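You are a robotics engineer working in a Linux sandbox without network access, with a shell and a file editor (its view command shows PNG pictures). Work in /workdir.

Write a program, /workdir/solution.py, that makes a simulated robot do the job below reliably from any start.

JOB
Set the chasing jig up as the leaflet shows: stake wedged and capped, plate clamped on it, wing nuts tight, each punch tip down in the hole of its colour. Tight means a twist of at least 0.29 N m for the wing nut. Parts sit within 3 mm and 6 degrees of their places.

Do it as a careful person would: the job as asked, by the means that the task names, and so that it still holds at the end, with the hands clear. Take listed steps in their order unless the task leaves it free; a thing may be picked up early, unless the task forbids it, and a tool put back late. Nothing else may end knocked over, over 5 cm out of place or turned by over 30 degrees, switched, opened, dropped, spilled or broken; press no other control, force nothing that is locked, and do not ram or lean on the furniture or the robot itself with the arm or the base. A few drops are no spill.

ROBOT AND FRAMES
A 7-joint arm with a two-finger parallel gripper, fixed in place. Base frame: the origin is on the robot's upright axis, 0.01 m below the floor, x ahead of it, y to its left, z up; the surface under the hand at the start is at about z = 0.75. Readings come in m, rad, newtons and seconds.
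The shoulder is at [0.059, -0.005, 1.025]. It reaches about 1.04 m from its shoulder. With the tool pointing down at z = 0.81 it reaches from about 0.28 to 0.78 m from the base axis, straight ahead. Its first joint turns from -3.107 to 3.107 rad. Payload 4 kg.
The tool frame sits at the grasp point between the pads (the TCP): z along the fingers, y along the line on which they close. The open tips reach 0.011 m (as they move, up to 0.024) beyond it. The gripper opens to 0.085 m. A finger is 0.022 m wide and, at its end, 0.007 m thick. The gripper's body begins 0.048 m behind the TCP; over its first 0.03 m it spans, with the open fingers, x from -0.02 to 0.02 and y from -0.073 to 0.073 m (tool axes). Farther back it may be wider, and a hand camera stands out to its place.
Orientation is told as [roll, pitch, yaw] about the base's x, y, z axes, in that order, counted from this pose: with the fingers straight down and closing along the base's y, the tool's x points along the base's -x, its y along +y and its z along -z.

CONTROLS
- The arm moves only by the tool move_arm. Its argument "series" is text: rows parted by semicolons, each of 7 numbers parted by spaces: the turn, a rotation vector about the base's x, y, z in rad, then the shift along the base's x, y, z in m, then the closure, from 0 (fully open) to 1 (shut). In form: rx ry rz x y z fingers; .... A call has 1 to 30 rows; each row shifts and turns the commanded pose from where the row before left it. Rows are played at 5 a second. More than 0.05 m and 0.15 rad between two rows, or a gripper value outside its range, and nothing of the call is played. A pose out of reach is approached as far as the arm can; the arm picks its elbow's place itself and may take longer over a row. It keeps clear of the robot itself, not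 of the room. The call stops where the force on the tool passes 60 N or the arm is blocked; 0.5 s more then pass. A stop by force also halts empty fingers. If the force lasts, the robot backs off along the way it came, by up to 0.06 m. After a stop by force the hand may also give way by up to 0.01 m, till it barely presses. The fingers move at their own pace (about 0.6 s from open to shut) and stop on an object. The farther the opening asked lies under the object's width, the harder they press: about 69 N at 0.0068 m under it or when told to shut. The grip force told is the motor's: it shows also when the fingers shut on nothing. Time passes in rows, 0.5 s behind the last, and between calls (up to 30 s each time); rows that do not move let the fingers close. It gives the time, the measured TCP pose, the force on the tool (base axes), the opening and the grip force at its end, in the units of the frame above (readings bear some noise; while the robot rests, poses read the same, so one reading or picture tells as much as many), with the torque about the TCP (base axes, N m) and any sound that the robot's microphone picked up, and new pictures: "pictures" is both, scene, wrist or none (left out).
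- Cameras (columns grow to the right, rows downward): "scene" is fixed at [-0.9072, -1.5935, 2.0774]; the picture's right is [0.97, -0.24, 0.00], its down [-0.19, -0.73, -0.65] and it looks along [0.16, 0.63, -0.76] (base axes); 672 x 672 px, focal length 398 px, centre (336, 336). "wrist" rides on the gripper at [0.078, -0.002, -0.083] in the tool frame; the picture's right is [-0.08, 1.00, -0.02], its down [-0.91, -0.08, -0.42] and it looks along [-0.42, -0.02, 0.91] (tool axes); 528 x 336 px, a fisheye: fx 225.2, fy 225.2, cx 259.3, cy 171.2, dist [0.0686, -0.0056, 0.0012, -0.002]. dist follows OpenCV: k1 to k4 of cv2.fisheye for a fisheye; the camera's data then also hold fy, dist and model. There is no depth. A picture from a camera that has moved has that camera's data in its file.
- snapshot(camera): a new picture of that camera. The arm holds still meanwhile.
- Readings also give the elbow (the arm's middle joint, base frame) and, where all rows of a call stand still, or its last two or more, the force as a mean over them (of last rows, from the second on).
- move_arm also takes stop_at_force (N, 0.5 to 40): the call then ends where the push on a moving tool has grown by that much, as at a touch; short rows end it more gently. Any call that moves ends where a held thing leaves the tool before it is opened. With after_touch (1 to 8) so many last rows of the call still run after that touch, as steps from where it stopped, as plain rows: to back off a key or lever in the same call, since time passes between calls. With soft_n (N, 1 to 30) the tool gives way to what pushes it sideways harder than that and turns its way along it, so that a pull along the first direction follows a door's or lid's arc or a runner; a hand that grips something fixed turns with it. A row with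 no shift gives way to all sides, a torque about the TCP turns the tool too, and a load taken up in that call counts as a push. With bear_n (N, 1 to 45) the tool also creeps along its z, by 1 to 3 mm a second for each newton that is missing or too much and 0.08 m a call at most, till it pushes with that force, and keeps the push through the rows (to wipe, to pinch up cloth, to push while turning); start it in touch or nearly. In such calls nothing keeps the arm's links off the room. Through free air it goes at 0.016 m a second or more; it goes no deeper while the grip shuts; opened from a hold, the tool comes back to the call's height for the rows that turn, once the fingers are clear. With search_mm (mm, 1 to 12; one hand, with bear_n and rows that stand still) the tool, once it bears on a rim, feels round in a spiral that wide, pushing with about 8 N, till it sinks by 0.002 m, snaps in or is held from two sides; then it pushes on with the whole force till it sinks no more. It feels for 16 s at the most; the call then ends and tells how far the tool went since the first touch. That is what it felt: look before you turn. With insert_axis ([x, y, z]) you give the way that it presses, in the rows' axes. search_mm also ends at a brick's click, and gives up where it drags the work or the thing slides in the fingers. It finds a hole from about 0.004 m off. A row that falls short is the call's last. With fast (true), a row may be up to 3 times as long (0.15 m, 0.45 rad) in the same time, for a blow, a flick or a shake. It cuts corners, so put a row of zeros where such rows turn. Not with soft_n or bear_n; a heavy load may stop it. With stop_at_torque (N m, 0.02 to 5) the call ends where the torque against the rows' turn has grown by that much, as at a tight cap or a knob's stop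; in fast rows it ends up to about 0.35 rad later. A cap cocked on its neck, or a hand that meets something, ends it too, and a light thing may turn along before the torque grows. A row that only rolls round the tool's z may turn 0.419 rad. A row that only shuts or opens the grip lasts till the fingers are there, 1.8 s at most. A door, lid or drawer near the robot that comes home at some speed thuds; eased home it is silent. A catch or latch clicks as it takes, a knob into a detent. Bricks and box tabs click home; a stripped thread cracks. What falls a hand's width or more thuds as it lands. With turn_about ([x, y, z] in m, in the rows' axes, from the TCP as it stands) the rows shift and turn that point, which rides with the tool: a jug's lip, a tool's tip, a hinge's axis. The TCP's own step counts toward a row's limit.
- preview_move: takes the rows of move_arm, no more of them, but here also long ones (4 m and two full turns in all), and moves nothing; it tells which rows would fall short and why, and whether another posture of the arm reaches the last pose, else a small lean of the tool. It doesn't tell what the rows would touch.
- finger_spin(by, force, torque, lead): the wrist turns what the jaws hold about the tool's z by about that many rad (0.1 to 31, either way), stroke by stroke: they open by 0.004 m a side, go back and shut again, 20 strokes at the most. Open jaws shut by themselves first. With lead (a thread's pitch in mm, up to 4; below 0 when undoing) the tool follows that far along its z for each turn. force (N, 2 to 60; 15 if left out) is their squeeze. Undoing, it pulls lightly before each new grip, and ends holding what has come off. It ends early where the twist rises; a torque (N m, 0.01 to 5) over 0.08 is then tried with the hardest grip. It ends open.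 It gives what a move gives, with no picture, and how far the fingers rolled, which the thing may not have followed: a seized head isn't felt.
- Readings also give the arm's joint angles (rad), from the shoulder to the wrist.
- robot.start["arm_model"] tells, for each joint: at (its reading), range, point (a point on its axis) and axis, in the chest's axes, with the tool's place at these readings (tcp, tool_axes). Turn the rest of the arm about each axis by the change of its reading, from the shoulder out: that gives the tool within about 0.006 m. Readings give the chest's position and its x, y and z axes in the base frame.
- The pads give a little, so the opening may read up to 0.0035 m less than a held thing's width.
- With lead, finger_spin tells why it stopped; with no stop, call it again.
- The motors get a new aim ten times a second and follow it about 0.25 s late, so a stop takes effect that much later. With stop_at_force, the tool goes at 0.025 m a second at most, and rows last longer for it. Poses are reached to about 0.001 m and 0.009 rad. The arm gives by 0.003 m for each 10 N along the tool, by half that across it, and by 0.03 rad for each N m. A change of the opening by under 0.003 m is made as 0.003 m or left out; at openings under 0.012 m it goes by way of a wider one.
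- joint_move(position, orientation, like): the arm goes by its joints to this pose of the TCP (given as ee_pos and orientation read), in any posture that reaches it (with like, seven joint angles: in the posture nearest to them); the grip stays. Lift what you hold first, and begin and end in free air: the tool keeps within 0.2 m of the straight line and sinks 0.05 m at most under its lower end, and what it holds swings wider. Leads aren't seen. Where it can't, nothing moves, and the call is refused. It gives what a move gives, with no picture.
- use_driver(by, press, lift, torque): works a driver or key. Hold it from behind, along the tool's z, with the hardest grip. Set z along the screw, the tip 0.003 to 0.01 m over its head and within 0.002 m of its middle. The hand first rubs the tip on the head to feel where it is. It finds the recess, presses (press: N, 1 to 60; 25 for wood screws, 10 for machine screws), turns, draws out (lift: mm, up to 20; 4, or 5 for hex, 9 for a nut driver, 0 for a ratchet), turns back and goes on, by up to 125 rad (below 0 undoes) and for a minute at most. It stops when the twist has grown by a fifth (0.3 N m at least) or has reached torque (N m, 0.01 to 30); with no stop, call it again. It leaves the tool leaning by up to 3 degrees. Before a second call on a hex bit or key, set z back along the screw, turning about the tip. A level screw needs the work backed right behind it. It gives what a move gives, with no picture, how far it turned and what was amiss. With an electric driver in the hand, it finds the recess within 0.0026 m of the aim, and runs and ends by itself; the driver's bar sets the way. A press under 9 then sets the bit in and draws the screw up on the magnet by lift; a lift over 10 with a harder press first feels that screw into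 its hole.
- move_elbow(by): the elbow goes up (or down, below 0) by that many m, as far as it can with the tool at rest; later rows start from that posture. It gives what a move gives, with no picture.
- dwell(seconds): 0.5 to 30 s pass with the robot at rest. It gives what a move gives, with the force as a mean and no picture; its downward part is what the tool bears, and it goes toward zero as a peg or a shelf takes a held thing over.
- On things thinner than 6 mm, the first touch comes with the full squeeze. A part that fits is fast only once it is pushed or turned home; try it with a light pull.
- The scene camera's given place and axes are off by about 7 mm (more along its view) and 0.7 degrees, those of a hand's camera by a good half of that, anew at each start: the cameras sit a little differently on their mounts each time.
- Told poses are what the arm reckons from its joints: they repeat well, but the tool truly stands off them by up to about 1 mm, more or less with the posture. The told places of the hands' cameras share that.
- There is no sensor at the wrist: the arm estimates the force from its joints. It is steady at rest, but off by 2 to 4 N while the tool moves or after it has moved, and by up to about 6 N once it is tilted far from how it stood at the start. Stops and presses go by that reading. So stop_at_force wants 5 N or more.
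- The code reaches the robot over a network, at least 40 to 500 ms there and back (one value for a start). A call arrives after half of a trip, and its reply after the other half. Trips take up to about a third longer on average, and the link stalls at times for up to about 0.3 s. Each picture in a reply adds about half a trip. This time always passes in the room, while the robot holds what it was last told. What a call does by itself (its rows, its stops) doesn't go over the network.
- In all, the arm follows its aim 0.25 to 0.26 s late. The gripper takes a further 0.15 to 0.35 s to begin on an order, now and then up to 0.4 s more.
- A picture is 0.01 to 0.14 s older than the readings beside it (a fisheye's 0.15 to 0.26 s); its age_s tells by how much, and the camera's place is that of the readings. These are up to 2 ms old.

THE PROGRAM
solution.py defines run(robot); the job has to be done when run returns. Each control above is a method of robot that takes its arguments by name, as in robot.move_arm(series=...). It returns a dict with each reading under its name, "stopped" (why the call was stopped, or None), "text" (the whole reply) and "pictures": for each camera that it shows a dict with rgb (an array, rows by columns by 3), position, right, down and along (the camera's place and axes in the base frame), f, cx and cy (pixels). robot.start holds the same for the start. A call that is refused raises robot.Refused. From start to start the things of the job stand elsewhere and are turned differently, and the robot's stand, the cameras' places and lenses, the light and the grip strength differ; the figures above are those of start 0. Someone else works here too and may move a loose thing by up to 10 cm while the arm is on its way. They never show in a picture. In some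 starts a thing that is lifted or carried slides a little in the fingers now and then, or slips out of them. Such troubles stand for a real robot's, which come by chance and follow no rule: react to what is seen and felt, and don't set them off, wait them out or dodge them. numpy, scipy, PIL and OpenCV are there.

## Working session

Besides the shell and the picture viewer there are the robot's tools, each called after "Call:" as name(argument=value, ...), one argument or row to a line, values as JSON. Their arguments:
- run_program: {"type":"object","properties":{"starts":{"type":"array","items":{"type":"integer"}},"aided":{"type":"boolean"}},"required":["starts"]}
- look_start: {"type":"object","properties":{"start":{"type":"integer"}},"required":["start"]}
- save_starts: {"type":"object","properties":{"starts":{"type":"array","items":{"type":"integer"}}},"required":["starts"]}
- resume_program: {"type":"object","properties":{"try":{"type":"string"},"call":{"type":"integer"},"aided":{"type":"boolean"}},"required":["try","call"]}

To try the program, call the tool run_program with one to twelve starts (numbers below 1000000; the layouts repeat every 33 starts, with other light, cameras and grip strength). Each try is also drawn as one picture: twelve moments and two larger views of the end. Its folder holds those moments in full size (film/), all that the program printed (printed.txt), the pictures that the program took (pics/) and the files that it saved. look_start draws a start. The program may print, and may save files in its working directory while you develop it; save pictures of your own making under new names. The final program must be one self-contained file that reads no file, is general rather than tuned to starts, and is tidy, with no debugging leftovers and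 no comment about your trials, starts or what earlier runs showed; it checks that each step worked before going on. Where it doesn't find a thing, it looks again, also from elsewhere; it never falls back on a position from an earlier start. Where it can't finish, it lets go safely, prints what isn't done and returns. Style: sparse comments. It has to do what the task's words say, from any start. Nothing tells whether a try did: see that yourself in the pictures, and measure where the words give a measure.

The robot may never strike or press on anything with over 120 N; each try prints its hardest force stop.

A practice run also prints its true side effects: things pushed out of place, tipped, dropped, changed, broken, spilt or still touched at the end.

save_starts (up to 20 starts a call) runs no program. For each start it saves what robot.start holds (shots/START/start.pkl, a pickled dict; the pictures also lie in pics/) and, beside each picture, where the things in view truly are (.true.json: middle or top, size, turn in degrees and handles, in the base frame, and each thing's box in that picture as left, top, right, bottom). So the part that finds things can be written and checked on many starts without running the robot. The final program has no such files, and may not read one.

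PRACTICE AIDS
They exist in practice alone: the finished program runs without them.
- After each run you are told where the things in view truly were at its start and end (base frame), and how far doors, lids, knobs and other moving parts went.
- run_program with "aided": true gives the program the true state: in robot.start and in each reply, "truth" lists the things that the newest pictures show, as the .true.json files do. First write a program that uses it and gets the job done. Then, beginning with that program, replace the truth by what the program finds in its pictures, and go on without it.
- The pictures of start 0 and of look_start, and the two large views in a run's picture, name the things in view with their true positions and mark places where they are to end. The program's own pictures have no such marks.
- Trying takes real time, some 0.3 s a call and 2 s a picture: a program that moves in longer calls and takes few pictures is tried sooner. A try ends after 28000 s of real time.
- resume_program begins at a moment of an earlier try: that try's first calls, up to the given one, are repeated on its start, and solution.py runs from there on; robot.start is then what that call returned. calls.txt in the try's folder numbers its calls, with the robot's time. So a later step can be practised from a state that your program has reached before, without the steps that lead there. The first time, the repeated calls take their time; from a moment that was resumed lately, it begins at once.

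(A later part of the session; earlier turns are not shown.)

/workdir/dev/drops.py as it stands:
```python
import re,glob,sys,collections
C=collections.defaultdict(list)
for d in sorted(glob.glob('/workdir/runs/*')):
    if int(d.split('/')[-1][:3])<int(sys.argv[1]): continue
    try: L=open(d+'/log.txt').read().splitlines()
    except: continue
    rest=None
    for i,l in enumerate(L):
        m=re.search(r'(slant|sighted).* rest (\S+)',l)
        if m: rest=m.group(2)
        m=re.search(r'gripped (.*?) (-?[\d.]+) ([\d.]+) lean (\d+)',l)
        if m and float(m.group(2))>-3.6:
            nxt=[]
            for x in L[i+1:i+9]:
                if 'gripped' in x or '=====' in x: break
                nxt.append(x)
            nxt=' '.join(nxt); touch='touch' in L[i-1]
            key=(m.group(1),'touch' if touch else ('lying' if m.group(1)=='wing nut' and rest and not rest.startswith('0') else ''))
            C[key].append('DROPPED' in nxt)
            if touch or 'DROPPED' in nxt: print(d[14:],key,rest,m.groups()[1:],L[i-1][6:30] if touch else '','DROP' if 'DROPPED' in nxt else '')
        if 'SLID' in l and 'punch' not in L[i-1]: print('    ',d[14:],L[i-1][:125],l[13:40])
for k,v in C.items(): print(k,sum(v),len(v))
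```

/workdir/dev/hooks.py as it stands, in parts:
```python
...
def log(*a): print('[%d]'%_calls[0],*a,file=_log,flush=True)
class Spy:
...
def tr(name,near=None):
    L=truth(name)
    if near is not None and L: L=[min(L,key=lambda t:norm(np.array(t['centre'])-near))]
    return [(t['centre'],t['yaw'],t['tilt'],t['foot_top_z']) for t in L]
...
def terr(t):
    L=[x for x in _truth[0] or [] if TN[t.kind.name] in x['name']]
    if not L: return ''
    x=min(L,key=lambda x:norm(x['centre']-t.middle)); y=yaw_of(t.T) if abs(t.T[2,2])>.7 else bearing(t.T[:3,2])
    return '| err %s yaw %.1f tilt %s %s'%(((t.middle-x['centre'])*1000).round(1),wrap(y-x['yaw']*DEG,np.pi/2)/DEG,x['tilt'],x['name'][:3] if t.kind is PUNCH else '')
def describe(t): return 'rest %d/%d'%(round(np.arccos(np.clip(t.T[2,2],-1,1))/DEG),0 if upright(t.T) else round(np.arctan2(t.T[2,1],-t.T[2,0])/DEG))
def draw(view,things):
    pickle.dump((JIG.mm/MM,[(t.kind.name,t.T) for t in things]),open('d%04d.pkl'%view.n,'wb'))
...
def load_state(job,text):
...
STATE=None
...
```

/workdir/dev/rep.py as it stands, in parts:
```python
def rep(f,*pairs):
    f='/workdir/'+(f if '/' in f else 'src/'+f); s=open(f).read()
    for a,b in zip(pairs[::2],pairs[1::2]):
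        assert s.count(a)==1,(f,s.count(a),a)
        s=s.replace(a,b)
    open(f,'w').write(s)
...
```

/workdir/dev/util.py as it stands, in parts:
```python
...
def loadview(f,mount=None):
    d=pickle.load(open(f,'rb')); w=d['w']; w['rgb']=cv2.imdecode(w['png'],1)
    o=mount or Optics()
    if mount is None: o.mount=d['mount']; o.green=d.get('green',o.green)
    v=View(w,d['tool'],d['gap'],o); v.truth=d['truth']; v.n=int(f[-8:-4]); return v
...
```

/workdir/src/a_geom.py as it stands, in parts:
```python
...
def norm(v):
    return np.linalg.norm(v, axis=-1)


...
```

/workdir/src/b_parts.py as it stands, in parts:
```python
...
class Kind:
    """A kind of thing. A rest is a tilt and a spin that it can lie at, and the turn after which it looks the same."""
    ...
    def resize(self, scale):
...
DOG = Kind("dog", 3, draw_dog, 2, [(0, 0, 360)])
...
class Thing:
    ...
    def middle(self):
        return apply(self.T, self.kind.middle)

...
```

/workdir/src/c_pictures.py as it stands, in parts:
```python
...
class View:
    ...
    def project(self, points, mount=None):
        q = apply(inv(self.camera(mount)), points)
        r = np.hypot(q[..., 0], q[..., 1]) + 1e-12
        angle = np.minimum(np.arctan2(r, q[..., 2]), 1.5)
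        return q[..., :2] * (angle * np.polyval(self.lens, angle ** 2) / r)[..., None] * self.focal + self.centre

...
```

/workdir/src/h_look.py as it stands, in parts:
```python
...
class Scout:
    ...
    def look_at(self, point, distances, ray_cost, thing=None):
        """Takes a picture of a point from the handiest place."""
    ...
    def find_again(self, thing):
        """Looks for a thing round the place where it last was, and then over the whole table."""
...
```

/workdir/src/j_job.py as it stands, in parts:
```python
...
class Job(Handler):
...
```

```bash
cd /workdir && cat src/b_parts.py src/d_see.py src/g_plan.py
```

```text
# ---------------------------------------------------------------- models

ORIGIN = (0, 0, 0)
FRONT = pose(R=np.array([[0, 0, -1], [-1, 0, 0], [0, 1, 0]]))
SIDE = pose(R=rot(EX * np.pi / 2))
POSTS = [flat(ORIGIN, k * 120 * DEG) for k in range(3)]
HOLES = [(-50.6 + 44.7 * k, -158.3) for k in range(4)]
BOARD_TOP, BLOCK_TOP, RACK_TOP, POST_TOP, STUD_TOP = 23.1, 82.4, 71.9, 131.1, 154.5
BLOCK, STUD, SLOT_FLOOR = 38.9, 95.3, 44


def draw_jig(shape):
    shape.prism(rect(-96.7, 134.8, -184.1, 130.1), 0, BOARD_TOP)
    shape.prism(rect(-BLOCK, BLOCK, -BLOCK, BLOCK), BOARD_TOP, BLOCK_TOP)
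    shape.mark(rect(-9.8, 9.8, -11.8, 11.8), BLOCK_TOP)
    shape.mark(rect(-6.2, 6.2, SLOT_FLOOR, 60.4), BLOCK, FRONT)
    post = np.array([(82.2, BOARD_TOP), (118.1, BOARD_TOP), (118.1, POST_TOP), (84.6, POST_TOP), (82.2, 126)])
    for T in POSTS:
        shape.prism(post, -12.3, 12.3, T @ SIDE)
        shape.prism(circle(3.1, STUD, n=12), POST_TOP, STUD_TOP, T, smooth=True, foot=False)
    shape.prism(rect(-69.4, 102.7, -175.5, -141.1), BOARD_TOP, RACK_TOP)
    for x, y in HOLES:
        shape.mark(circle(14.2, x, y, 16), RACK_TOP)
        shape.mark(circle(6.8, x, y, 12), RACK_TOP)
    for x, y in rect(-83, 121, -170, 116):
        shape.solid(np.vstack([lifted(circle(9, x, y, 6), z) for z in (BOARD_TOP, BOARD_TOP + 7)]))


def draw_stake(shape):
    shape.prism(circle(24, n=36), 50.4, 73.2, smooth=True)
    shape.prism(rect(-9.8, 9.8, -11.6, 11.6), 0, 50.4, top=False)
    for yaw in (0, np.pi):
        shape.mark(rect(-6.5, 6.5, 10.8, 29.2), 9.8, flat(ORIGIN, yaw) @ FRONT)


def draw_wedge(shape):
    shape.prism(np.array([(-60.5, 0), (60.5, 0), (60.5, 9.8), (-60.5, 19.2)]), -5.8, 5.8, SIDE)


def draw_cap(shape):
    shape.prism(circle(28.2, n=48), 0, 16.3, smooth=True)


def draw_plate(shape):
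    shape.prism(circle(79.2, n=64), 17, 18.4, smooth=True, hollow=True)
    floor, rim = circle(51, n=12), circle(78, n=12)
    shape.solid(np.vstack([lifted(floor, z) for z in (0, 1.4)]))
    for i in range(12):
        shape.solid(np.vstack([lifted(ring[[i - 1, i]], z + dz) for ring, z in ((floor, 0), (rim, 17)) for dz in (0, 1.3)]))


def draw_dog(shape):
    half = [(-25.7, 4.6), (-15.3, 10.5), (22.9, 10.5)]
    shape.prism(np.array([(x, -y) for x, y in half] + half[::-1]), 0, 9.8)
    shape.mark(circle(4.2, n=14), 9.8)
    shape.mark(circle(2.6, 15.3, n=10), 9.8)


def draw_nut(shape):
    shape.prism(circle(7.4), 0, 10.6, smooth=True)
    shape.mark(circle(7.4), 10.6)
    shape.mark(circle(3.3, n=14), 10.6)
    wing = np.array([(6.8, 2.8), (13, 5.5), (18.4, 10.2), (19.2, 14), (18.7, 18.3), (16, 19.8), (11.8, 19), (6.8, 10.6)])
    for yaw in (0, np.pi):
        shape.prism(wing, -1.7, 1.7, flat(ORIGIN, yaw) @ FRONT, smooth=True)


def draw_punch(shape):
    shape.prism(circle(5.9), 0, 24, smooth=True, top=False, taper=0.25)
    shape.prism(circle(5.9), 24, 94.2, smooth=True, foot=False)
    for z in (24, 65.5, 88.5):
        shape.belt(circle(6.1), z)


def draw_stand(shape):
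    shape.prism(rect(-89.5, 89.5, -29, 29), 0, 50.5)


def draw_keeper(shape):
    shape.prism(rect(-38.5, 38.5, -38.5, 38.5), 0, 38)


class Kind:
    """A kind of thing. A rest is a tilt and a spin that it can lie at, and the turn after which it looks the same."""

    def __init__(self, name, count, draw, step, rests):
        self.name, self.count, self.draw, self.step, self.angles = name, count, draw, step, np.array(rests) * DEG

    def resize(self, scale):
        self.mm = scale * MM
        self.shape = Shape(self.step, self.mm)
        self.draw(self.shape)
        self.shape.finish()
        self.corners = np.vstack(self.shape.corners)
        self.hull = np.vstack([self.corners, self.shape.points[::3]])
        self.middle = (self.corners.min(axis=0) + self.corners.max(axis=0)) / 2
        self.radius = norm(self.corners - self.middle).max()
        self.rests = [(resting(self, rot(EY * tilt) @ rot(EZ * spin)), period) for tilt, spin, period in self.angles]


def resting(kind, R, spot=ORIGIN):
    """The pose of a thing with these axes that touches the level of a spot, with its middle above it."""
    return pose(spot - np.r_[(R @ kind.middle)[:2], (kind.corners @ R[2]).min()], R)


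JIG = Kind("jig", 1, draw_jig, 6, [])
STAKE = Kind("stake", 1, draw_stake, 2, [(0, 0, 0), (74.3, 0, 360), (76.2, 90, 360), (79, 40, 360), (79, -40, 360), (180, 0, 90)])
WEDGE = Kind("wedge", 1, draw_wedge, 3, [(0, 0, 360)])
CAP = Kind("cap", 1, draw_cap, 3, [(0, 0, 0)])
PLATE = Kind("plate", 1, draw_plate, 6, [(0, 0, 0)])
DOG = Kind("dog", 3, draw_dog, 2, [(0, 0, 360)])
NUT = Kind("wing nut", 3, draw_nut, 1.5, [(0, 0, 180), (90, 0, 360), (90, 17, 360), (90, -17, 360), (121, 0, 360)])
PUNCH = Kind("punch", 4, draw_punch, 2, [(90, 0, 360)])
STAND = Kind("punch stand", 1, draw_stand, 6, [(0, 0, 180)])
KEEPER = Kind("keeper", 1, draw_keeper, 6, [(0, 0, 90), (90, 0, 180)])
KINDS = [JIG, STAKE, WEDGE, CAP, PLATE, DOG, NUT, PUNCH, STAND, KEEPER]


class Thing:
    def __init__(self, kind, T):
        self.kind, self.T, self.moves, self.hole = kind, T, 0, None

    @property
    def middle(self):
        return apply(self.T, self.kind.middle)

    @property
    def floor(self):
        return apply(self.T, self.kind.corners)[:, 2].min()


def solids_of(things, level=0.0):
    """The corners of those solids of some things that reach above a level."""
    solids = [apply(thing.T, corners) for thing in things for corners in thing.kind.shape.corners]
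    return [solid for solid in solids if solid[:, 2].max() > level]


def unhidden(things):
    """A test for which points an eye sees past these things."""
    def keep(points, eye):
        seen = np.ones(len(points), bool)
        for thing in things:
            back = inv(thing.T)
            seen &= ~thing.kind.shape.hides(apply(back, points), apply(back, eye))
        return seen
    return keep


# ---------------------------------------------------------------- finding things

CELL = 2 * MM
# How far the height, roll and tilt of a lying thing may be off its rest.
ROLLING = {NUT: (1e-4, 0.03, 1e-6), STAKE: (3e-4, 0.3, 0.01)}


def level_grid(centre, half, cell):
    steps = np.arange(-round(half / cell), round(half / cell) + 1) * cell
    return centre + steps[:, None, None] * EX + steps[None, :, None] * EY


def peaks(score, size, floor):
    spots = np.argwhere((score == ndimage.maximum_filter(score, size)) & (score > floor))
    return spots[np.argsort(-score[tuple(spots.T)])]


def fill(image, corners, value):
    """Paints the hull of some (row, column) positions."""
    cv2.fillConvexPoly(image, cv2.convexHull(np.round(corners[:, 1::-1] * 16).astype(np.int32)), value, shift=4)


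def sized_pose(x):
    return flat(x[:3], x[3]) @ np.diag([x[4], x[4], x[4], 1])


def jig_guesses(view, table):
    """Jig poses (x, y, z, yaw, scale) that put the rack on four dark holes in a row."""
    grid = level_grid(np.r_[view.eye[:2], table + RACK_TOP * MM], 0.42, 1.5 * MM)
    uv = view.project(grid)
    light = np.log(cv2.GaussianBlur(sample(view.rgb, uv).max(axis=2), (0, 0), 1.2) + 10)
    around = [np.roll(light, step, (0, 1)) for step in np.round(circle(7, n=10)).astype(int)]
    score = (np.min(around, axis=0) - light) * (sample(view.clear, uv) > 0.99)
    holes = grid[tuple(peaks(score, 13, 0.25)[:25].T)]
    for a, b in itertools.permutations(holes, 2):
        scale = norm(b - a) / ((HOLES[3][0] - HOLES[0][0]) * MM)
        if 0.8 < scale < 1.3 and all(norm(holes - a - (b - a) * t).min() < 0.005 for t in (1 / 3, 2 / 3)):
            T = flat(a, bearing(b - a))
            yield np.r_[apply(T, -np.r_[HOLES[0], RACK_TOP] * MM * scale), yaw_of(T), scale]


def features(view, uv):
    return np.dstack([edge_field(sample(view.rgb, uv)), view.foreign(uv)])


def top_view(views, grid, solids, layers=features):
    """Layers on a level grid, blended from the views past some solids, and how well each cell was seen."""
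    total, weights = np.zeros(grid.shape, np.float32), np.zeros(grid.shape[:2], np.float32)
    for view in views:
        reach = 1.3 * (view.eye[2] - grid[0, 0, 2])
        rows = np.flatnonzero(np.abs(grid[:, 0, 0] - view.eye[0]) < reach)
        cols = np.flatnonzero(np.abs(grid[0, :, 1] - view.eye[1]) < reach)
        if min(len(rows), len(cols)) < 5:
            continue
        near = np.s_[rows[0]:rows[-1] + 1, cols[0]:cols[-1] + 1]
        uv, rays = view.project(grid[near]), view.eye - grid[near]
        weight = sample(view.clear * ~view.cover(solids, 1), uv) * (0.3 / norm(rays)) ** 4 * unit(rays)[..., 2] ** 6
        total[near] += weight[..., None] * layers(view, uv)
        weights[near] += weight
    return total / (weights[..., None] + 1e-3), weights


def template(kind, T, size):
    """What `top_view` would show of a thing near the origin."""
    index, _ = kind.shape.visible(apply(inv(T), 2 * EZ))
    spots = np.round(apply(T, kind.shape.points[index])[:, :2] / CELL).astype(int) + size
    angles = 2 * bearing(T[:3, :3] @ kind.shape.tangents[index].T)
    image = np.zeros((2 * size + 1, 2 * size + 1, 3), np.float32)
    np.add.at(image, tuple(spots.T), np.c_[np.cos(angles), np.sin(angles), 0 * angles] / len(index))
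    inside = np.zeros(image.shape[:2], np.uint8)
    for corners in kind.shape.corners:
        fill(inside, apply(T, corners) / CELL + size, 1)
    ring = cv2.dilate(inside, disc(3)) - inside
    image[..., 2] = (inside / inside.sum() - ring / ring.sum()) / 2
    return image


def guesses(kind, views, centre, half, known, allowed, count):
    """Likely poses of a thing that rests at the height of `centre`: for each way it can lie, a few spots and turns."""
    size = int(kind.radius / CELL) + 5
    grid, solids = level_grid(centre, half + size * CELL, CELL), solids_of(known, centre[2] + MM)
    for rest, period in kind.rests:
        index, _ = kind.shape.visible(apply(inv(rest), 2 * EZ))
        seen, _ = top_view(views, grid + EZ * np.median(apply(rest, kind.shape.points[index])[:, 2]), solids)
        yaws = np.linspace(0, period, int(period * min(size / 3, 10)) + 1, endpoint=False)
        patterns = [template(kind, flat(ORIGIN, yaw) @ rest, size) for yaw in yaws]
        spots = peaks(functools.reduce(np.maximum, (cv2.matchTemplate(seen, p, cv2.TM_CCORR) for p in patterns)), size, 0.28)
        for i, j in np.maximum(spots[allowed(grid[tuple(spots.T + size)])][:count] - 5, 0):
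            window = seen[i:i + 2 * size + 11, j:j + 2 * size + 11]
            scores = np.array([cv2.matchTemplate(window, p, cv2.TM_CCORR) for p in patterns])
            floor = 0.8 * scores.max()
            while scores.max() > floor:
                k, di, dj = np.unravel_index(scores.argmax(), scores.shape)
                scores[abs(wrap(yaws - yaws[k], period or 1)) < 35 * DEG] = 0
                yield flat(grid[i + di + size, j + dj + size], yaws[k]) @ rest


def settle(kind, T, views, keep, reaches=(5, 3, 2, 2)):
    """The best fitting pose near T. A thing keeps its height and tilt, unless it lies on a round side."""
    def place(x):
        return shifted(turned(T @ flat(ORIGIN, x[3]), np.cross(EZ, T[:3, 2]) * x[4] + EZ * x[5], middle), x[:3])

    middle = apply(T, kind.middle)
    play = ROLLING[kind] if kind in ROLLING and abs(T[2, 2]) < 0.4 else (1e-4, 1e-6, 1e-6)
    return Fit(kind.shape, views, place, np.zeros(6), [0.005, 0.005, *play, 0.2], reaches, keep).T


def best_views(views, point, count=3):
    clear = [view for view in views if sample(view.clear, view.project(point[None]))[0] > 0.99]
    return sorted(clear, key=lambda view: norm(view.eye - point))[:count]


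# ---------------------------------------------------------------- grasps and clearance

ALL_ROUND = np.arange(0, 360, 15) * DEG
ANY, ACROSS, ALONG = [heading(angle) for angle in ALL_ROUND], (EY, -EY), (EX, -EX)
PLATE_SLOPE = 20 * DEG

# A grip: its cost, the point between the pads, the closing lines, the width there, how far the tips should
# reach past the point and how far below it they may, and whether it suits the thing's place in the jig.
Grip = collections.namedtuple("Grip", "cost point lines width depth room final")
GRIPS = {
    STAKE: [Grip(0, (0, 0, 62), ANY, 48.3, 8, 8, True)],
    WEDGE: [Grip(cost, (x, 0, 8.5), ACROSS, 11.6, 6, 6.5, x < -20)
            for cost, x in ((0.1, -50), (0, -38), (0.1, -28), (0, -6), (0.5, 20))],
    CAP: [Grip(0, (0, 0, 10), ANY, 56.5, 6, 7, True)],
    DOG: [Grip(0, (1, 0, 6), ACROSS, 21.2, 4, 4, True), Grip(0.4, (14, 0, 6), ACROSS, 21.2, 4, 4, True),
          Grip(0.6, (-11, 0, 6), ACROSS, 21.2, 4, 4, True), Grip(0.6, (-1.4, 0, 6), ALONG, 49.2, 4, 4, False)],
    NUT: [Grip(0, (0, 0, 14), ACROSS, 38.7, 6, 7, True), Grip(0.1, (0, 0, 16), ACROSS, 38.7, 6, 14.5, False)],
    PUNCH: [Grip(0, (0, 0, 82), ANY, 11.5, 10, 25, True)],
}

# A grasp: its cost, the tool's pose, the thing's pose in the tool once it is held, its width and the opening.
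Grasp = collections.namedtuple("Grasp", "cost tool hold width opening")


class Held:
    """A thing in the fingers: its pose in the tool frame, the opening on it, where it was taken and how it looked."""

    def __init__(self, thing, hold, width, taken_at):
        self.thing, self.hold, self.width, self.taken_at = thing, hold, width, taken_at
        self.first_hold, self.origin, self.shape = hold, thing.T, thing.kind.shape

    def tool_for(self, T):
        return T @ inv(self.hold)


def tip_reach(gap):
    return finger_outlines(gap)[0][0][0][1] * MM


def pad_spot(R, depth, limits):
    """Where on the pads (x, and how far in from the tips) a point sits best if they may sink only so far under it."""
    x, inset = np.meshgrid(np.arange(-9, 9.1, 0.5) * MM, np.linspace(1.5 * MM, depth, 12))
    merit = np.minimum(inset, 11 * MM - np.abs(x)) + 0.3 * inset - 0.1 * np.abs(x)
    for down, room in ((down @ R, room) for down, room in limits):
        merit[11 * MM * abs(down[0]) - x * down[0] + inset * down[2] > room + 1e-5] = -1
    best = np.unravel_index(merit.argmax(), merit.shape)
    return (x[best], inset[best]) if merit[best] > 0 else None


def makeshift_grips(thing):
    """Grips across any level line on which the pads would meet the thing about face to face."""
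    middle = thing.kind.middle / thing.kind.mm
    points = thing.kind.shape.points / thing.kind.mm - middle
    for angle, offset in itertools.product(ALL_ROUND[:12], (0, -7, 7)):
        x, y, _ = axes = rot(EZ * angle).T @ thing.T[:3, :3]
        u, v, w = axes @ points[abs(points @ x - offset) < 10].T
        near, far = v < v.min() + 0.5, v > v.max() - 0.5
        skew = max(u[near].min() - u[far].max(), u[far].min() - u[near].max(), 0) / np.ptp(v)
        if skew < 0.25 and np.ptp(v) < 60:
            point = middle + [offset, (v.min() + v.max()) / 2, min(w[near].mean(), w[far].mean())] @ axes
            yield Grip(1.5 + 5 * skew + abs(offset) / 14, point, (y, -y), np.ptp(v), 5, 99, False)


def side_grasps(thing, final):
    """Grasps with the closing line level, and for a mere move also ones that lean sideways."""
    kind, mm, floor = thing.kind, thing.kind.mm, thing.floor
    pitches = np.arange(-70, 71, 10) * DEG
    if final and kind is not PUNCH:
        pitches = [] if not upright(thing.T) else [0] if kind is NUT else pitches
    grips = [(grip, pitches) for grip in GRIPS[kind] if grip.final or not final]
    if not final:
        grips += [(grip, [0]) for grip in makeshift_grips(thing)]
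    for grip, pitches in grips:
        for line, pitch in itertools.product(np.array(grip.lines) @ thing.T[:3, :3].T, pitches):
            y, sink = unit(line * [1, 1, 0]), max(0.0, abs(line[2]) * grip.width * mm / 2 - 1.5 * MM)
            point, width = apply(thing.T, np.array(grip.point) * mm) - EZ * sink, grip.width * mm * (line @ y)
            clearance = np.clip(point[2] - floor - 3 * MM, 0.4 * MM, 1.6 * MM)
            R = rot(y * pitch) @ np.c_[np.cross(EZ, y), y, -EZ]
            limits = [(-EZ, point[2] - floor - clearance), (-thing.T[:3, 2], grip.room * mm)]
            spot = abs(line[2]) < 0.4 and pad_spot(R, grip.depth * mm, limits)
            if not spot:
                continue
            tool = pose(point - R @ [spot[0], 0, tip_reach(width) - spot[1]], R)
            cost = grip.cost + 1.5 * abs(pitch) + max(0, 3.5 - spot[1] / MM) / 2 + 50 * sink
            cost += 40 * overreach(tool) * (kind is STAKE)
            hold = inv(tool) @ thing.T
            for extra, slack in ((0, 0.016), (0.7, 0.008)):
                yield Grasp(cost + extra, tool, hold, width, width + slack)
            for roll in np.array([-16, -7, 7, 16] if kind in (WEDGE, DOG) and not final else []) * DEG:
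                if (width + 0.011) * abs(roll) < spot[1] + MM:
                    leaning = shifted(turned(tool, R[:, 0] * roll, point), EZ * (width / 2 + 0.009) * abs(roll))
                    yield Grasp(cost + 1.5 + 4 * abs(roll), leaning, hold, width, width + 0.008)


def rim_grasps(plate):
    """Pinches of the plate's sloping wall, with one finger under it and just above the table."""
    for angle, side, roll in itertools.product(ALL_ROUND, (-1, 1), np.array([54, 48, 40, 32]) * DEG):
        tip = apply(plate.T, (EZ * 13.5 - heading(angle) * 67) * PLATE.mm)
        axes = [plate.T[:3, :3] @ hand(angle - side * np.pi / 2, 0, side * a) for a in (roll, np.pi / 2 - PLATE_SLOPE)]
        tool, level = (pose(tip - R[:, 2] * tip_reach(0), R) for R in axes)
        opening = 2 * ((13.5 * PLATE.mm - 1.5 * MM) / np.sin(roll) - 7.5 * MM)
        yield Grasp(5 * abs(50 * DEG - roll), tool, inv(level) @ plate.T, 0.004, opening)


def head_grasps(stake):
    """For a stake that lies in a tight place: grasps that lean round its axis, and pinches of its head's faces."""
    axis, width = stake.T[:3, 2], 22.8 * STAKE.mm
    for grasp, roll in itertools.product(side_grasps(stake, False), np.array([-24, -12, 12, 24]) * DEG):
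        if grasp.width > 45 * STAKE.mm:
            tool = shifted(turned(grasp.tool, axis * roll, stake.middle), EZ * 0.008 * abs(roll))
            yield grasp._replace(cost=grasp.cost + 4 * abs(roll), tool=tool, hold=inv(tool) @ stake.T)
    for y, pitch in itertools.product((axis, -axis), np.arange(-45, 46, 15) * DEG):
        z = rot(axis * pitch) @ unit(axis * axis[2] - EZ)
        tip = apply(stake.T, EZ * 61.8 * STAKE.mm) - z * 15.5 * STAKE.mm
        tool = pose(tip - z * tip_reach(width), np.c_[np.cross(y, z), y, z])
        yield Grasp(2 + abs(pitch), tool, inv(tool) @ stake.T, width, width + 0.016)


def grasps(thing, final):
    yield from rim_grasps(thing) if thing.kind is PLATE else side_grasps(thing, final)
    if thing.kind is STAKE and abs(thing.T[2, 2]) < 0.4 and not final:
        yield from head_grasps(thing)


@functools.lru_cache(None)
def finger_points(gap_mm):
    points = []
    for outline, half in finger_outlines(gap_mm * MM):
        for a, b in zip(np.array(outline), np.roll(outline, 1, axis=0)):
            points += [(x, side * y, z) for y, z in np.linspace(a, b, int(norm(b - a) / 9) + 1, endpoint=False)
                       for side in (-1, 1) for x in np.linspace(-half, half, int(half / 4) + 2)]
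    return np.array(points) * MM


def body_points(eye):
    """Points on the gripper's body and its plug, the wrist, the camera and its bracket, in the tool frame."""
    rings = [lifted(circle(36 if z > -110 else 48, n=14), z) for z in range(-66, -340, -18)]
    rings += itertools.product([-54], (-16, 0, 16), (-83, -105, -127))
    x, y, z = eye / MM
    rings += [lifted(circle(radius, x - inward, y, 10), z + dz)
              for radius, inward, dz in ((8, 0, 8), (21, 0, 2), (24, -2, -12), (24, 0, -28), (24, 15, -45))]
    return np.vstack(rings) * MM


class Terrain:
    """Heights that the hand has to stay above, widened by a small, a middling and a large margin."""

    def __init__(self, bench, things, body):
        heights = np.maximum(bench.clutter, bench.relief(things))
        self.bench, self.body, self.costs = bench, body, {}
        self.maps = [cv2.dilate(heights, disc(radius)) for radius in (1, 4, 11)]

    def depth(self, points, margin):
        return (self.bench.at(self.maps[margin], points) - points[:, 2]).max()

    def cost(self, T, gap):
        """How awkward and how tight a tool pose is; infinite where it can't be taken."""
        key = (T.round(4) + 0.0).tobytes(), gap
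        if key not in self.costs:
            fingers, body = apply(T, finger_points(round(gap / MM))), apply(T, self.body)
            if self.depth(fingers, 0) > -0.001 or self.depth(body, 1) > -0.003:
                self.costs[key] = np.inf
            else:
                self.costs[key] = (strain(T) + 0.8 * (self.depth(fingers, 1) > 0)
                                   + 0.2 * (self.depth(fingers, 2) > 0) + 0.5 * (self.depth(body, 2) > -0.015))
        return self.costs[key]

    def cheapest(self, options, limit=np.inf):
        """Of options (cost, [(tool pose, gap, weight), ...], result), the total cost and the result of the best."""
        best = None
        for cost, stations, result in sorted(options, key=lambda option: option[0]):
            for T, gap, weight in stations:
                if cost < limit:
                    cost += weight * self.cost(T, gap)
            if cost < limit:
                limit, best = cost, result
        return limit, best
```

```bash
cd /workdir && cat dev/res.sh dev/exp.sh dev/final.sh && cat dev/hooks.py && ls -d */ && ls runs 2>/dev/null | tail -5; ls tries 2>/dev/null | tail -14
```

```text
#!/bin/bash
# res.sh RUNDIR STEP [extra files] : builds solution.py that resumes from the saved state
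cd /workdir; f=$(ls runs/$1/state_$2_*.bin | head -1); echo "STATE='$(cat $f)'" > /tmp/state.py; shift; shift
dev/exp.sh /tmp/state.py "$@"; echo $f
#!/bin/bash
# builds solution.py = library + dev hooks + experiment file(s)
cd /workdir; cat src/[a-y]_*.py dev/hooks.py "$@" > solution.py; python3 -m py_compile solution.py
#!/bin/bash
# builds the clean solution.py
cd /workdir; cat src/[a-y]_*.py | grep -v '#D$' > solution.py; python3 -m py_compile solution.py; wc -l solution.py

# ---- dev hooks
import pickle, time
np.set_printoptions(precision=4,suppress=True,linewidth=200)
_log=open('log.txt','w'); _calls=[0]; _truth=[None]
def log(*a): print('[%d]'%_calls[0],*a,file=_log,flush=True)
class Spy:
    def __init__(s,r): s._r=r; s.start=r.start; s.Refused=r.Refused; s._f=open('trace.txt','w'); _truth[0]=r.start.get('truth')
    def __getattr__(s,n):
        f=getattr(s._r,n)
        def g(**k):
            _calls[0]+=1
            try: d=f(**k)
            except s.Refused as e:
                print(_calls[0],n,'REFUSED',e,file=s._f,flush=True); raise
            if d.get('truth'): _truth[0]=d['truth']
            o={a:b for a,b in k.items() if a!='series'}
            if 'series' in k:
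                r=np.array([[float(x) for x in row.split()] for row in k['series'].split(';')]); o['n']=len(r); o['d']=(r[:,3:6].sum(0)*1000).round(1).tolist(); o['g']=round(float(85*(1-r[-1,6])),1)
            skip=('text','truth','pictures','chest position','chest axes','elbow','wrist','scene','time')
            print(_calls[0],n,o,'->',' '.join(f'{a[:12]}={b}' for a,b in d.items() if a not in skip and b is not None),file=s._f,flush=True)
            return d
        return g
_look=Arm.look
def _saved_look(self):
    v=_look(self); v.n=_calls[0]
    w=dict(self.reply['pictures']['wrist']); w['png']=cv2.imencode('.png',w.pop('rgb'))[1]
    pickle.dump(dict(w=w,tool=v.tool,gap=v.gap,mount=v.optics.mount.copy(),green=v.optics.green,truth=self.reply.get('truth')),open('v%04d.pkl'%_calls[0],'wb'))
    return v
Arm.look=_saved_look
def truth(name): return [t for t in _truth[0] or [] if name in t['name']]
def tr(name,near=None):
    L=truth(name)
    if near is not None and L: L=[min(L,key=lambda t:norm(np.array(t['centre'])-near))]
    return [(t['centre'],t['yaw'],t['tilt'],t['foot_top_z']) for t in L]
TN={'keeper':'keeper','stake':'steel','wedge':'wedge','cap':'cap','plate':'plate','dog':'dog','wing nut':'nut','punch stand':'stand','punch':'banded'}
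def terr(t):
    L=[x for x in _truth[0] or [] if TN[t.kind.name] in x['name']]
    if not L: return ''
    x=min(L,key=lambda x:norm(x['centre']-t.middle)); y=yaw_of(t.T) if abs(t.T[2,2])>.7 else bearing(t.T[:3,2])
    return '| err %s yaw %.1f tilt %s %s'%(((t.middle-x['centre'])*1000).round(1),wrap(y-x['yaw']*DEG,np.pi/2)/DEG,x['tilt'],x['name'][:3] if t.kind is PUNCH else '')
def describe(t): return 'rest %d/%d'%(round(np.arccos(np.clip(t.T[2,2],-1,1))/DEG),0 if upright(t.T) else round(np.arctan2(t.T[2,1],-t.T[2,0])/DEG))
def draw(view,things):
    pickle.dump((JIG.mm/MM,[(t.kind.name,t.T) for t in things]),open('d%04d.pkl'%view.n,'wb'))
import zlib,base64,traceback
def save_state(job,i):
    b=job.bench; th=lambda L:[(t.kind.name,{k:v for k,v in vars(t).items() if k!='kind'}) for t in L]
    d=dict(i=i,s=JIG.mm/MM,optics=vars(job.arm.optics),closure=job.arm.closure,job={k:v for k,v in vars(job).items() if k not in('arm','bench','views','held')},
        bench={k:v for k,v in vars(b).items() if k not in('grid','placed','loose')},placed=th(b.placed),loose=th(b.loose),
        views=[({k:x for k,x in vars(v).items() if k in('told','tool','gap','focal','centre','lens','n')},cv2.imencode('.jpg',v.rgb.astype(np.uint8))[1]) for v in job.views])
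    open('state_%02d_%d.bin'%(i,_calls[0]),'wb').write(base64.b64encode(zlib.compress(pickle.dumps(d))))
def load_state(job,text):
    d=pickle.loads(zlib.decompress(base64.b64decode(text))); K={k.name:k for k in KINDS}
    for k in KINDS: k.resize(d['s'])
    def th(L):
        out=[Thing(K[n],v['T']) for n,v in L]
        for t,(n,v) in zip(out,L): vars(t).update(v)
        return out
    vars(job.arm.optics).update(d['optics']); job.arm.closure=d['closure']; vars(job).update(d['job'])
    job.bench=Bench.__new__(Bench); job.bench.grid=level_grid(d['bench']['jig'][:3,3],0.85,CELL); vars(job.bench).update(d['bench']); job.bench.placed=th(d['placed']); job.bench.loose=th(d['loose']); job.views=[]
    for a,j in d['views']:
        v=View.__new__(View); vars(v).update(a); v.rgb=cv2.imdecode(j,1).astype(np.float32); v.optics=job.arm.optics; job.views.append(v)
    if 'ring_colours' in d['job']:
        job.bench.ring_colours=unit(np.array(d['job']['ring_colours']))
        for t in job.bench.loose:
            if t.kind is PUNCH: t.hole=job.bench.hole_for(t,job.views)
    if 'odd' not in d['bench']: job.bench.chart(job.views)
    return d['i']
STATE=None

def keep_case(job,view):
    h=job.held
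    pickle.dump(dict(s=JIG.mm/MM,kind=h.thing.kind.name,hold=h.hold,ref=getattr(h,'ref',None),n=view.n,others=[(t.kind.name,t.T) for t in job.bench.others(h.thing)]),open('c%04d.pkl'%view.n,'wb'))
LAST=99
def dev_begin(job,steps):
    return steps[:LAST][load_state(job,STATE) if STATE else 0:]
def dev_step(job,steps):
    i=[n for n,_ in job.steps()].index(steps[0][0])
    if i==1: log('jig',job.bench.jig[:3,3],yaw_of(job.bench.jig)/DEG,JIG.mm/MM)
    if i>1: save_state(job,i)
    log('=====',i,steps[0][0],'t',job.arm.reply['time'],'cpu',round(time.process_time()))
def dev_end(job):
    log('===== end t',job.arm.reply['time'])
    if _truth[0] and hasattr(job,'bench'):
        with contextlib.suppress(Trouble):
            job.arm.jaws(OPEN); job.look_down(apply(job.bench.jig,[0,-.03,.1]),(.3,))
        for t in job.bench.placed[1:]: log('END',t.kind.name,terr(t))
__pycache__/
dev/
pics/
runs/
shots/
src/
start0/
054_start151
054_start152
054_start153
054_start156
054_start157
```

```bash
cd /workdir && python3 - <<'E'
exec(open('/workdir/dev/rep.py').read())
rep('src/b_parts.py','DOG = Kind("dog", 3, draw_dog, 2, [(0, 0, 360)])','DOG = Kind("dog", 3, draw_dog, 2, [(0, 0, 360), (90, 90, 360), (90, -90, 360)])')
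E
cat > /tmp/x.py <<'E'
def run(robot):
    robot=Spy(robot); job=Job(robot); load_state(job,STATE)
    b=job.bench
    dog=min([t for t in b.loose if t.kind is DOG],key=lambda t:norm(t.middle[:2]-[0.301,-0.207]))
    job.find_again(dog)
    log('found',describe(dog),terr(dog),tr('dog',dog.middle))
    for s in (1,-1):
        v=job.look_at(dog.middle,(0.13,0.15,0.18),lambda ray: 8*(ray[2]+0.6)**2+4*(1-s*ray@dog.T[:3,2]),dog); draw(v,[dog]); log('view',v.n)
E
dev/res.sh 054_start152 09 /tmp/x.py; cat dev/rep.py; grep -n "REFUSED" runs/054_start152/trace.txt | head -3; sed -n 222,230p runs/054_start152/calls.txt | cut -c1-150
```

```text
runs/054_start152/state_09_210.bin
def rep(f,*pairs):
    f='/workdir/'+(f if '/' in f else 'src/'+f); s=open(f).read()
    for a,b in zip(pairs[::2],pairs[1::2]):
        assert s.count(a)==1,(f,s.count(a),a)
        s=s.replace(a,b)
    open(f,'w').write(s)
def cut(f,a,b,new):
    """replace from the start of a up to the start of b (None: the end)"""
    f='/workdir/'+(f if '/' in f else 'src/'+f); s=open(f).read()
    assert s.count(a)==1,(f,s.count(a),a)
    i=s.index(a); j=s.index(b,i+1) if b else len(s)
    open(f,'w').write(s[:i]+new+s[j:])
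222 483.9 s move_arm
223 485.4 s move_arm
224 486.6 s move_arm
225 488.0 s move_arm
226 490.5 s joint_move
227 492.8 s joint_move
228 493.6 s move_arm
229 497.3 s joint_move
230 498.1 s move_arm
```

Call:
resume_program(
  try="054_start152",
  call=228,
  aided=true,
)

```text
start 152: the program ran to its end; ended at 521 s after 11 calls; force stops 0; side effects: none; picture: runs/055_start152/film.png
truly, at the start (base frame, m): round steel stake middle [0.616, 0.108, 0.788], turned 105.0 degrees; pale wedge middle [0.324, 0.397, 0.759], turned 126.0 degrees; leather cap middle [0.638, 0.401, 0.758], turned 118.0 degrees; fish scale plate middle [0.384, 0.219, 0.758], turned 17.0 degrees; clamp dog middle [0.272, -0.055, 0.754], turned -102.0 degrees; clamp dog middle [0.374, -0.347, 0.754], turned 90.0 degrees; clamp dog middle [0.293, -0.211, 0.754], turned 44.0 degrees; red banded punch middle [0.426, -0.452, 0.805], turned -160.0 degrees; yellow banded punch middle [0.443, -0.41, 0.805], turned -38.0 degrees; green banded punch middle [0.476, -0.326, 0.805], turned 159.0 degrees; blue banded punch middle [0.459, -0.368, 0.805], turned 96.0 degrees; wing nut middle [0.259, -0.364, 0.757], turned -144.0 degrees; wing nut middle [0.318, -0.308, 0.757], turned 146.0 degrees; wing nut middle [0.533, -0.393, 0.757], turned -40.0 degrees; stake keeper middle [0.555, 0.245, 0.769], turned -106.0 degrees; leaflet middle [0.797, 0.018, 0.887], turned -97.0 degrees
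truly, at the end (base frame, m): pale wedge middle [0.409, -0.014, 0.805], turned -91.0 degrees; fish scale plate middle [0.428, -0.014, 0.877], turned 0.0 degrees; clamp dog middle [0.528, -0.015, 0.892], turned -1.0 degrees; clamp dog middle [0.374, -0.347, 0.754], turned 90.0 degrees; clamp dog middle [0.297, -0.205, 0.76], turned 65.0 degrees; red banded punch middle [0.426, -0.452, 0.805], turned -160.0 degrees; yellow banded punch middle [0.443, -0.41, 0.805], turned -38.0 degrees; green banded punch middle [0.476, -0.326, 0.805], turned 159.0 degrees; blue banded punch middle [0.459, -0.368, 0.805], turned 96.0 degrees; wing nut middle [0.259, -0.364, 0.757], turned -144.0 degrees; wing nut middle [0.318, -0.308, 0.757], turned 146.0 degrees; punch stand middle [0.451, -0.389, 0.775], turned -112.0 degrees
```

```bash
cd /workdir && cat runs/055_start152/log.txt; ls runs/055_start152; cat dev/show.py
```

```text
[3] sighted dog 0.16 0.98 rest 90/90 0 | err [-0.4 -0.5 -1.4] yaw 1.6 tilt 90 
[5] sighted dog 0.04 1.12 rest 90/90 0 | err [-0.1 -0.6 -1.4] yaw 0.1 tilt 90 
[5] found rest 90/90 | err [-0.1 -0.6 -1.4] yaw 0.1 tilt 90  [([0.297, -0.205, 0.76], 65.0, 90, [0.748, 0.771])]
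[7] view 7
[11] view 11
calls.txt
d0007.pkl
d0011.pkl
film
film.png
log.txt
pics
printed.txt
solution.py
trace.txt
v0003.pkl
v0005.pkl
v0007.pkl
v0011.pkl
# usage: show.py RUN cols zoom [view numbers...]
exec(open('/workdir/dev/util.py').read())
r=rundir(sys.argv[1]); fs=[f'{r}/v{int(n):04d}.pkl' for n in sys.argv[4:]] or sorted(glob.glob(r+'/v*.pkl'))
V=[loadview(f) for f in fs]; sheet([overlay(v,[],float(sys.argv[3])) for v in V],int(sys.argv[2]),labels=[v.n for v in V])
```

```bash
cd /workdir && cat > /tmp/c.py <<'E'
exec(open('/workdir/dev/util.py').read())
r='runs/055_start152'
out=[]
for n in (5,7,11):
    v=loadview(f'{r}/v{n:04d}.pkl'); u=v.project(np.array([[0.297,-0.205,0.76]]))[0].astype(int)
    c=v.rgb[max(0,u[1]-45):u[1]+45,u[0]-60:u[0]+60]
    out.append(cv2.resize(np.clip(c*1.3,0,255).astype(np.uint8),(480,360),interpolation=cv2.INTER_CUBIC))
cv2.imwrite('pics/m.png',np.hstack(out)[...,::-1])
E
python3 /tmp/c.py
```

```text
(no output)
```

View /workdir/pics/m.png

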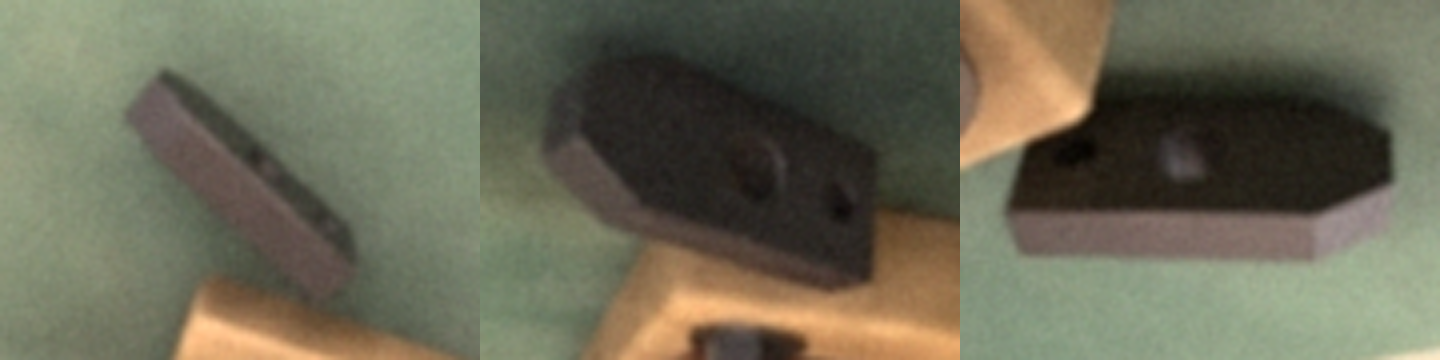

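```bash
cd /workdir && python3 dev/drops.py 30 2>&1 | tail -50; cat src/e_arm.py | sed -n 95,206p
```

```text
     050_start136 [312] reseat wing nut 1.21 1.6 [-1.5  0.9 -2.9] [-0.   5.1 -0. ] | err [ 1.  -0.6 -0.9] yaw 1.0 tilt 21  gap 0.0  | err [-0.4  0.4 -3.8] yaw
050_start136 ('wing nut', 'touch') 90/17 ('1.3', '70.8', '50') touch -0.8 [-0.2 -0.7  0 
     050_start137 [121] reseat cap 1.1 1.69 [ 0.  -0.4 -7.3] [-0.  -1.5  0. ] | err [-0.   0.5  5.4] yaw 30.8 tilt 1  gap 0.1  | err [-0.   0.1 -1.9] yaw
050_start137 ('dog', '') 0/0 ('0.2', '93.5', '0')  DROP
     050_start137 [224] reseat dog 0.93 1.63 [-0.1  0.5 -4.2] [ 0.  -1.5  0. ] | err [-0.4 -1.2  4.9] yaw -0.1 tilt 1  gap 0.2  | err [-0.5 -0.7  0.7] yaw
050_start137 ('wing nut', 'touch') 90/17 ('1.4', '94.1', '10') touch -2.2 [0.4 1.7 1.5] 
     050_start138 [59] reseat stake 0.81 1.29 [-1.1 -1.9 -4.3] [-0.  -2.4 -0. ] | err [0.2 2.6 5.2] yaw -0.6 tilt 2  gap 0.0 | err [-0.9  0.7  0.9] yaw 
050_start138 ('dog', '') 0/0 ('0.1', '68.1', '0')  DROP
050_start138 ('wing nut', 'lying') 90/0 ('0.2', '68.7', '20')  DROP
050_start139 ('wing nut', 'touch') 90/-16 ('1.1', '40.5', '60') touch -0.8 [ 1.4  1.6 -1 
050_start140 ('wing nut', 'touch') 90/-17 ('1.0', '39.6', '10') touch -2.0 [-1.7 -1.8 -0 
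050_start141 ('wing nut', 'touch') 90/-17 ('1.5', '79.7', '50') touch -0.8 [-2.5  0.7 -1 
050_start141 ('wing nut', 'lying') 90/0 ('0.0', '79.4', '20')  DROP
050_start141 ('wing nut', 'touch') 90/-17 ('1.5', '80.2', '50') touch -0.8 [-3.4 -0.5  0 
     050_start142 [61] reseat stake 1.15 1.51 [-0.4  0.8 -4.2] [-0.   5.4 -0.1] | err [-0.7  0.8  2.6] yaw 6.3 tilt 1  gap -0.1 | err [-1.1  1.6 -1.6] yaw 
     050_start142 [69] reseat stake 1.18 1.6 [ 2.1 -2.  -3.1] [ 0.  -4.1  0. ] | err [-1.8  2.1  2. ] yaw 5.8 tilt 8  gap -0.1 | err [ 0.3  0.2 -1.1] yaw 
050_start142 ('wing nut', 'touch') 90/-17 ('1.3', '58.8', '50') touch -1.4 [ 2.4 -0.1  2 
050_start143 ('wing nut', 'lying') 90/-1 ('1.8', '46.8', '0')  DROP
050_start143 ('wing nut', 'touch') 90/-17 ('1.4', '46.9', '50') touch -1.7 [-0.5 -1.  -2 
     054_start144 [438] reseat wing nut 0.77 1.44 [ 0.1  0.3 -2.8] [-0.   0.3 -0. ] | err [-0.4 -0.7  3.1] yaw 0.8 tilt 0  gap 0.1  | err [-0.3 -0.4  0.3] yaw
054_start144 ('wing nut', 'touch') 90/17 ('1.0', '50.7', '0') touch -2.8 [-2.1  0.4  0 
     054_start145 [194] reseat dog 1.29 1.7 [-0.3 -0.3 -1.2] [-0.   3.  -0.1] | err [0.9 0.3 2.2] yaw -0.9 tilt 3  gap 0.4  | err [0.6 0.1 1. ] yaw -0
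054_start145 ('wing nut', 'touch') 90/-16 ('1.0', '41.2', '40') touch -2.0 [-0.7 -1.1  1 
054_start145 ('wing nut', 'lying') 90/0 ('0.3', '40.9', '40')  DROP
054_start145 ('wing nut', 'touch') 90/-16 ('0.9', '40.7', '40') touch -2.2 [-2.7  1.   4 
054_start146 ('plate', '') 0/0 ('2.4', '32.8', '48')  DROP
054_start146 ('wing nut', 'touch') 90/16 ('1.3', '34.0', '10') touch -2.4 [ 0.2  3.6 -0 
054_start147 ('wing nut', 'touch') 90/-16 ('1.0', '81.6', '10') touch -2.1 [-2.1  2.4  3 
     054_start147 [463] reseat wing nut 0.56 1.33 [ 0.1 -0.1 -4.3] [-0.  -0.9  0. ] | err [-1.1  0.4  4. ] yaw 0.5 tilt 0  gap 0.4  | err [-1.1  0.3 -0.3] yaw
054_start148 ('wing nut', 'touch') 90/17 ('0.9', '73.7', '0') touch -1.5 [-0.8 -0.6  1 
     054_start148 [315] reseat wing nut 0.89 1.17 [ 0.9 -0.6  2.2] [ -0.  -13.1   0.1] | err [-0.2  0.2  0.9] yaw 0.9 tilt 90  gap 0.9  | err [ 0.7 -0.4  3.2] yaw
054_start148 ('wing nut', 'touch') 90/-17 ('1.3', '74.1', '60') touch -1.3 [ 2.5 -0.6  2 
054_start148 ('wing nut', 'touch') 90/-15 ('1.2', '73.2', '50') touch -1.8 [-0.3 -0.4  2 
054_start149 ('wing nut', 'touch') 90/-17 ('1.2', '93.5', '10') touch -2.2 [-1.7  0.3  1 
054_start149 ('wing nut', 'touch') 90/-16 ('1.6', '93.3', '10') touch -2.3 [-2.   0.4  2 
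054_start149 ('wing nut', 'touch') 90/17 ('1.2', '93.9', '10') touch -2.0 [-3.3 -1.6  1 
     054_start152 [102] reseat wedge 1.3 1.69 [-0.2 -0.3 -3.7] [-0.   2.5 -0.2] | err [1.1 0.3 2.4] yaw -0.1 tilt 3  gap 0.2  | err [ 0.9  0.  -1.3] yaw
054_start152 ('dog', '') 0/0 ('-0.1', '43.6', '0')  DROP
054_start153 ('wing nut', 'touch') 90/-16 ('1.0', '39.6', '10') touch -2.5 [ 1.8 -0.9  1 
054_start156 ('wing nut', 'touch') 90/16 ('1.2', '66.9', '40') touch -1.9 [-1.9 -0.4  0 
     054_start157 [272] reseat wing nut 0.3 0.68 [ 0.2  3.7 -3.1] [-0.   8.7  0. ] | err [-0.7 -8.5 -0. ] yaw 1.0 tilt 17  gap 0.1  | err [-0.5 -4.8 -3.1] yaw
('stake', '') 0 69
('wedge', '') 1 71
('cap', '') 0 56
('plate', '') 1 66
('dog', '') 5 173
('wing nut', 'lying') 7 162
('wing nut', 'touch') 5 56
('punch', '') 0 222
('wing nut', '') 0 159
    """The pose lifted to a height, or as near to it as the arm can still hold the tool that way."""
    lifts = (raised(T, z) for z in np.arange(height, T[2, 3], -0.02))
    return next((high for high in lifts if np.isfinite(strain(high))), T)


def between(A, B, step=0.045, turn=0.14):
    shift, vector = B[:3, 3] - A[:3, 3], rotvec(B[:3, :3] @ A[:3, :3].T)
    n = int(max(1, np.ceil(norm(shift) / step), np.ceil(norm(vector) / turn)))
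    return [pose(A[:3, 3] + shift * t, rot(vector * t) @ A[:3, :3]) for t in np.arange(1, n + 1) / n]


def series(start, poses, closure):
    rows = []
    for A, B in zip([start] + poses, poses):
        row = np.r_[rotvec(B[:3, :3] @ A[:3, :3].T), B[:3, 3] - A[:3, 3], closure]
        rows.append(" ".join(f"{v:.6f}" for v in row))
    return "; ".join(rows)


class Arm:
    """The robot's controls, worked with absolute poses. `aim` follows the commanded pose."""

    def __init__(self, robot):
        self.robot, self.closure, self.optics = robot, 0.0, Optics()
        self.note(robot.start)
        self.aim = self.tool

    def note(self, reply):
        self.reply = reply
        self.tool = pose(reply["ee_pos"], Rotation.from_euler("xyz", reply["orientation"]).as_matrix() @ TOOL_DOWN)
        self.gap, self.torque, self.joints = reply["finger_gap"], reply["torque"][2], np.array(reply["joint angles"])
        self.force = np.array(reply["ft_force"])  #D
        return reply

    def play(self, poses, turn=0.148, **options):
        """Moves through the poses; False where it was stopped or fell short."""
        poses = [T for A, B in zip([self.aim] + poses, poses) for T in between(A, B, 0.049, turn)]
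        for i in range(0, len(poses), 30):
            part = poses[i:i + 30]
            reply = self.note(self.robot.move_arm(series=series(self.aim, part, self.closure), **options))
            if reply["stopped"] or "out of reach" in reply["text"]:
                self.aim = self.tool
                return False
            self.aim = self.tool if "bear_n" in options else part[-1]
        return True

    def line(self, T, step=0.045, **options):
        if overreach(self.aim) and T[2, 3] > self.aim[2, 3]:
            step = min(step, 0.006)
        return np.allclose(self.aim, T, atol=1e-5) or self.play(between(self.aim, T, step), **options)

    def move(self, by, step=0.02, **options):
        return self.line(shifted(self.aim, by), step, **options)

    def twist(self, angle, rise=0.0, **options):
        """Rolls the downward tool about its own axis, anticlockwise as seen from above."""
        parts = np.linspace(0, 1, int(abs(angle) / 0.4) + 2)[1:]
        return self.play([self.aim @ flat(-EZ * rise * t, -angle * t) for t in parts], 0.41, **options)

    def settle(self, T):
        """In free air: a fine move from the measured pose, in the whole steps that the arm can make."""
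        shift = np.round((T - self.tool)[:3, 3] / MM) * MM
        turn = np.round(rotvec(T[:3, :3] @ self.tool[:3, :3].T) / (0.5 * DEG)) * 0.5 * DEG
        self.aim = self.tool
        if shift.any() or turn.any():
            self.line(shifted(turned(self.tool, turn, self.tool[:3, 3]), shift), 0.01)

    def press(self, goal, way, force, past=0.004, step=0.003):
        """Advances along a way until a little past the goal or until it is held up; gives what is left to go."""
        left = (goal - self.tool)[:3, 3] @ way
        for _ in range(4):
            free = self.move(way * ((goal - self.aim)[:3, 3] @ way + past), step, stop_at_force=force)
            before, left = left, (goal - self.tool)[:3, 3] @ way
            if free or left < 0.001 or before - left < 0.001:
                break
        return left

    def joint_move(self, T, joints):
        """Gives the reply, or None where the move is refused."""
        angles = Rotation.from_matrix(T[:3, :3] @ TOOL_DOWN).as_euler("xyz")
        with contextlib.suppress(self.robot.Refused):
            self.note(self.robot.joint_move(position=T[:3, 3].tolist(), orientation=angles.tolist(), like=joints.tolist()))
            self.aim = self.tool if self.reply["stopped"] else T
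            return self.reply

    def swing(self, joints, T=None):
        """Goes by the joints to a posture, or to the pose T in nearly that posture; at close quarters it feels its way."""
        stops = np.linspace(self.joints, joints, int(abs(joints - self.joints)[:4].max() / 0.9) + 2)
        for a, b in zip(stops, stops[1:]):
            goal = T if T is not None and np.allclose(b, joints) else tool_at(b)
            rows = [*map(tool_at, np.linspace(a, b, 31)[1:-1]), goal]
            while rows and not self.joint_move(goal, b):
                log('REFUSED', len(rows), a.round(2), b.round(2))  #D
                if not self.play(rows[:10], stop_at_force=15):
                    return False
                del rows[:10]
            if self.reply["stopped"]:
                return False
        return True

    def jaws(self, gap):
        closure = float(np.clip(1 - gap / OPEN, 0, 1))
        if closure != self.closure:
            self.closure = closure
            self.play([self.aim])

    def view(self):
        return View(self.reply["pictures"]["wrist"], self.tool, self.gap, self.optics)

    def look(self):
        self.play([self.aim], pictures="wrist")
        return self.view()
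```

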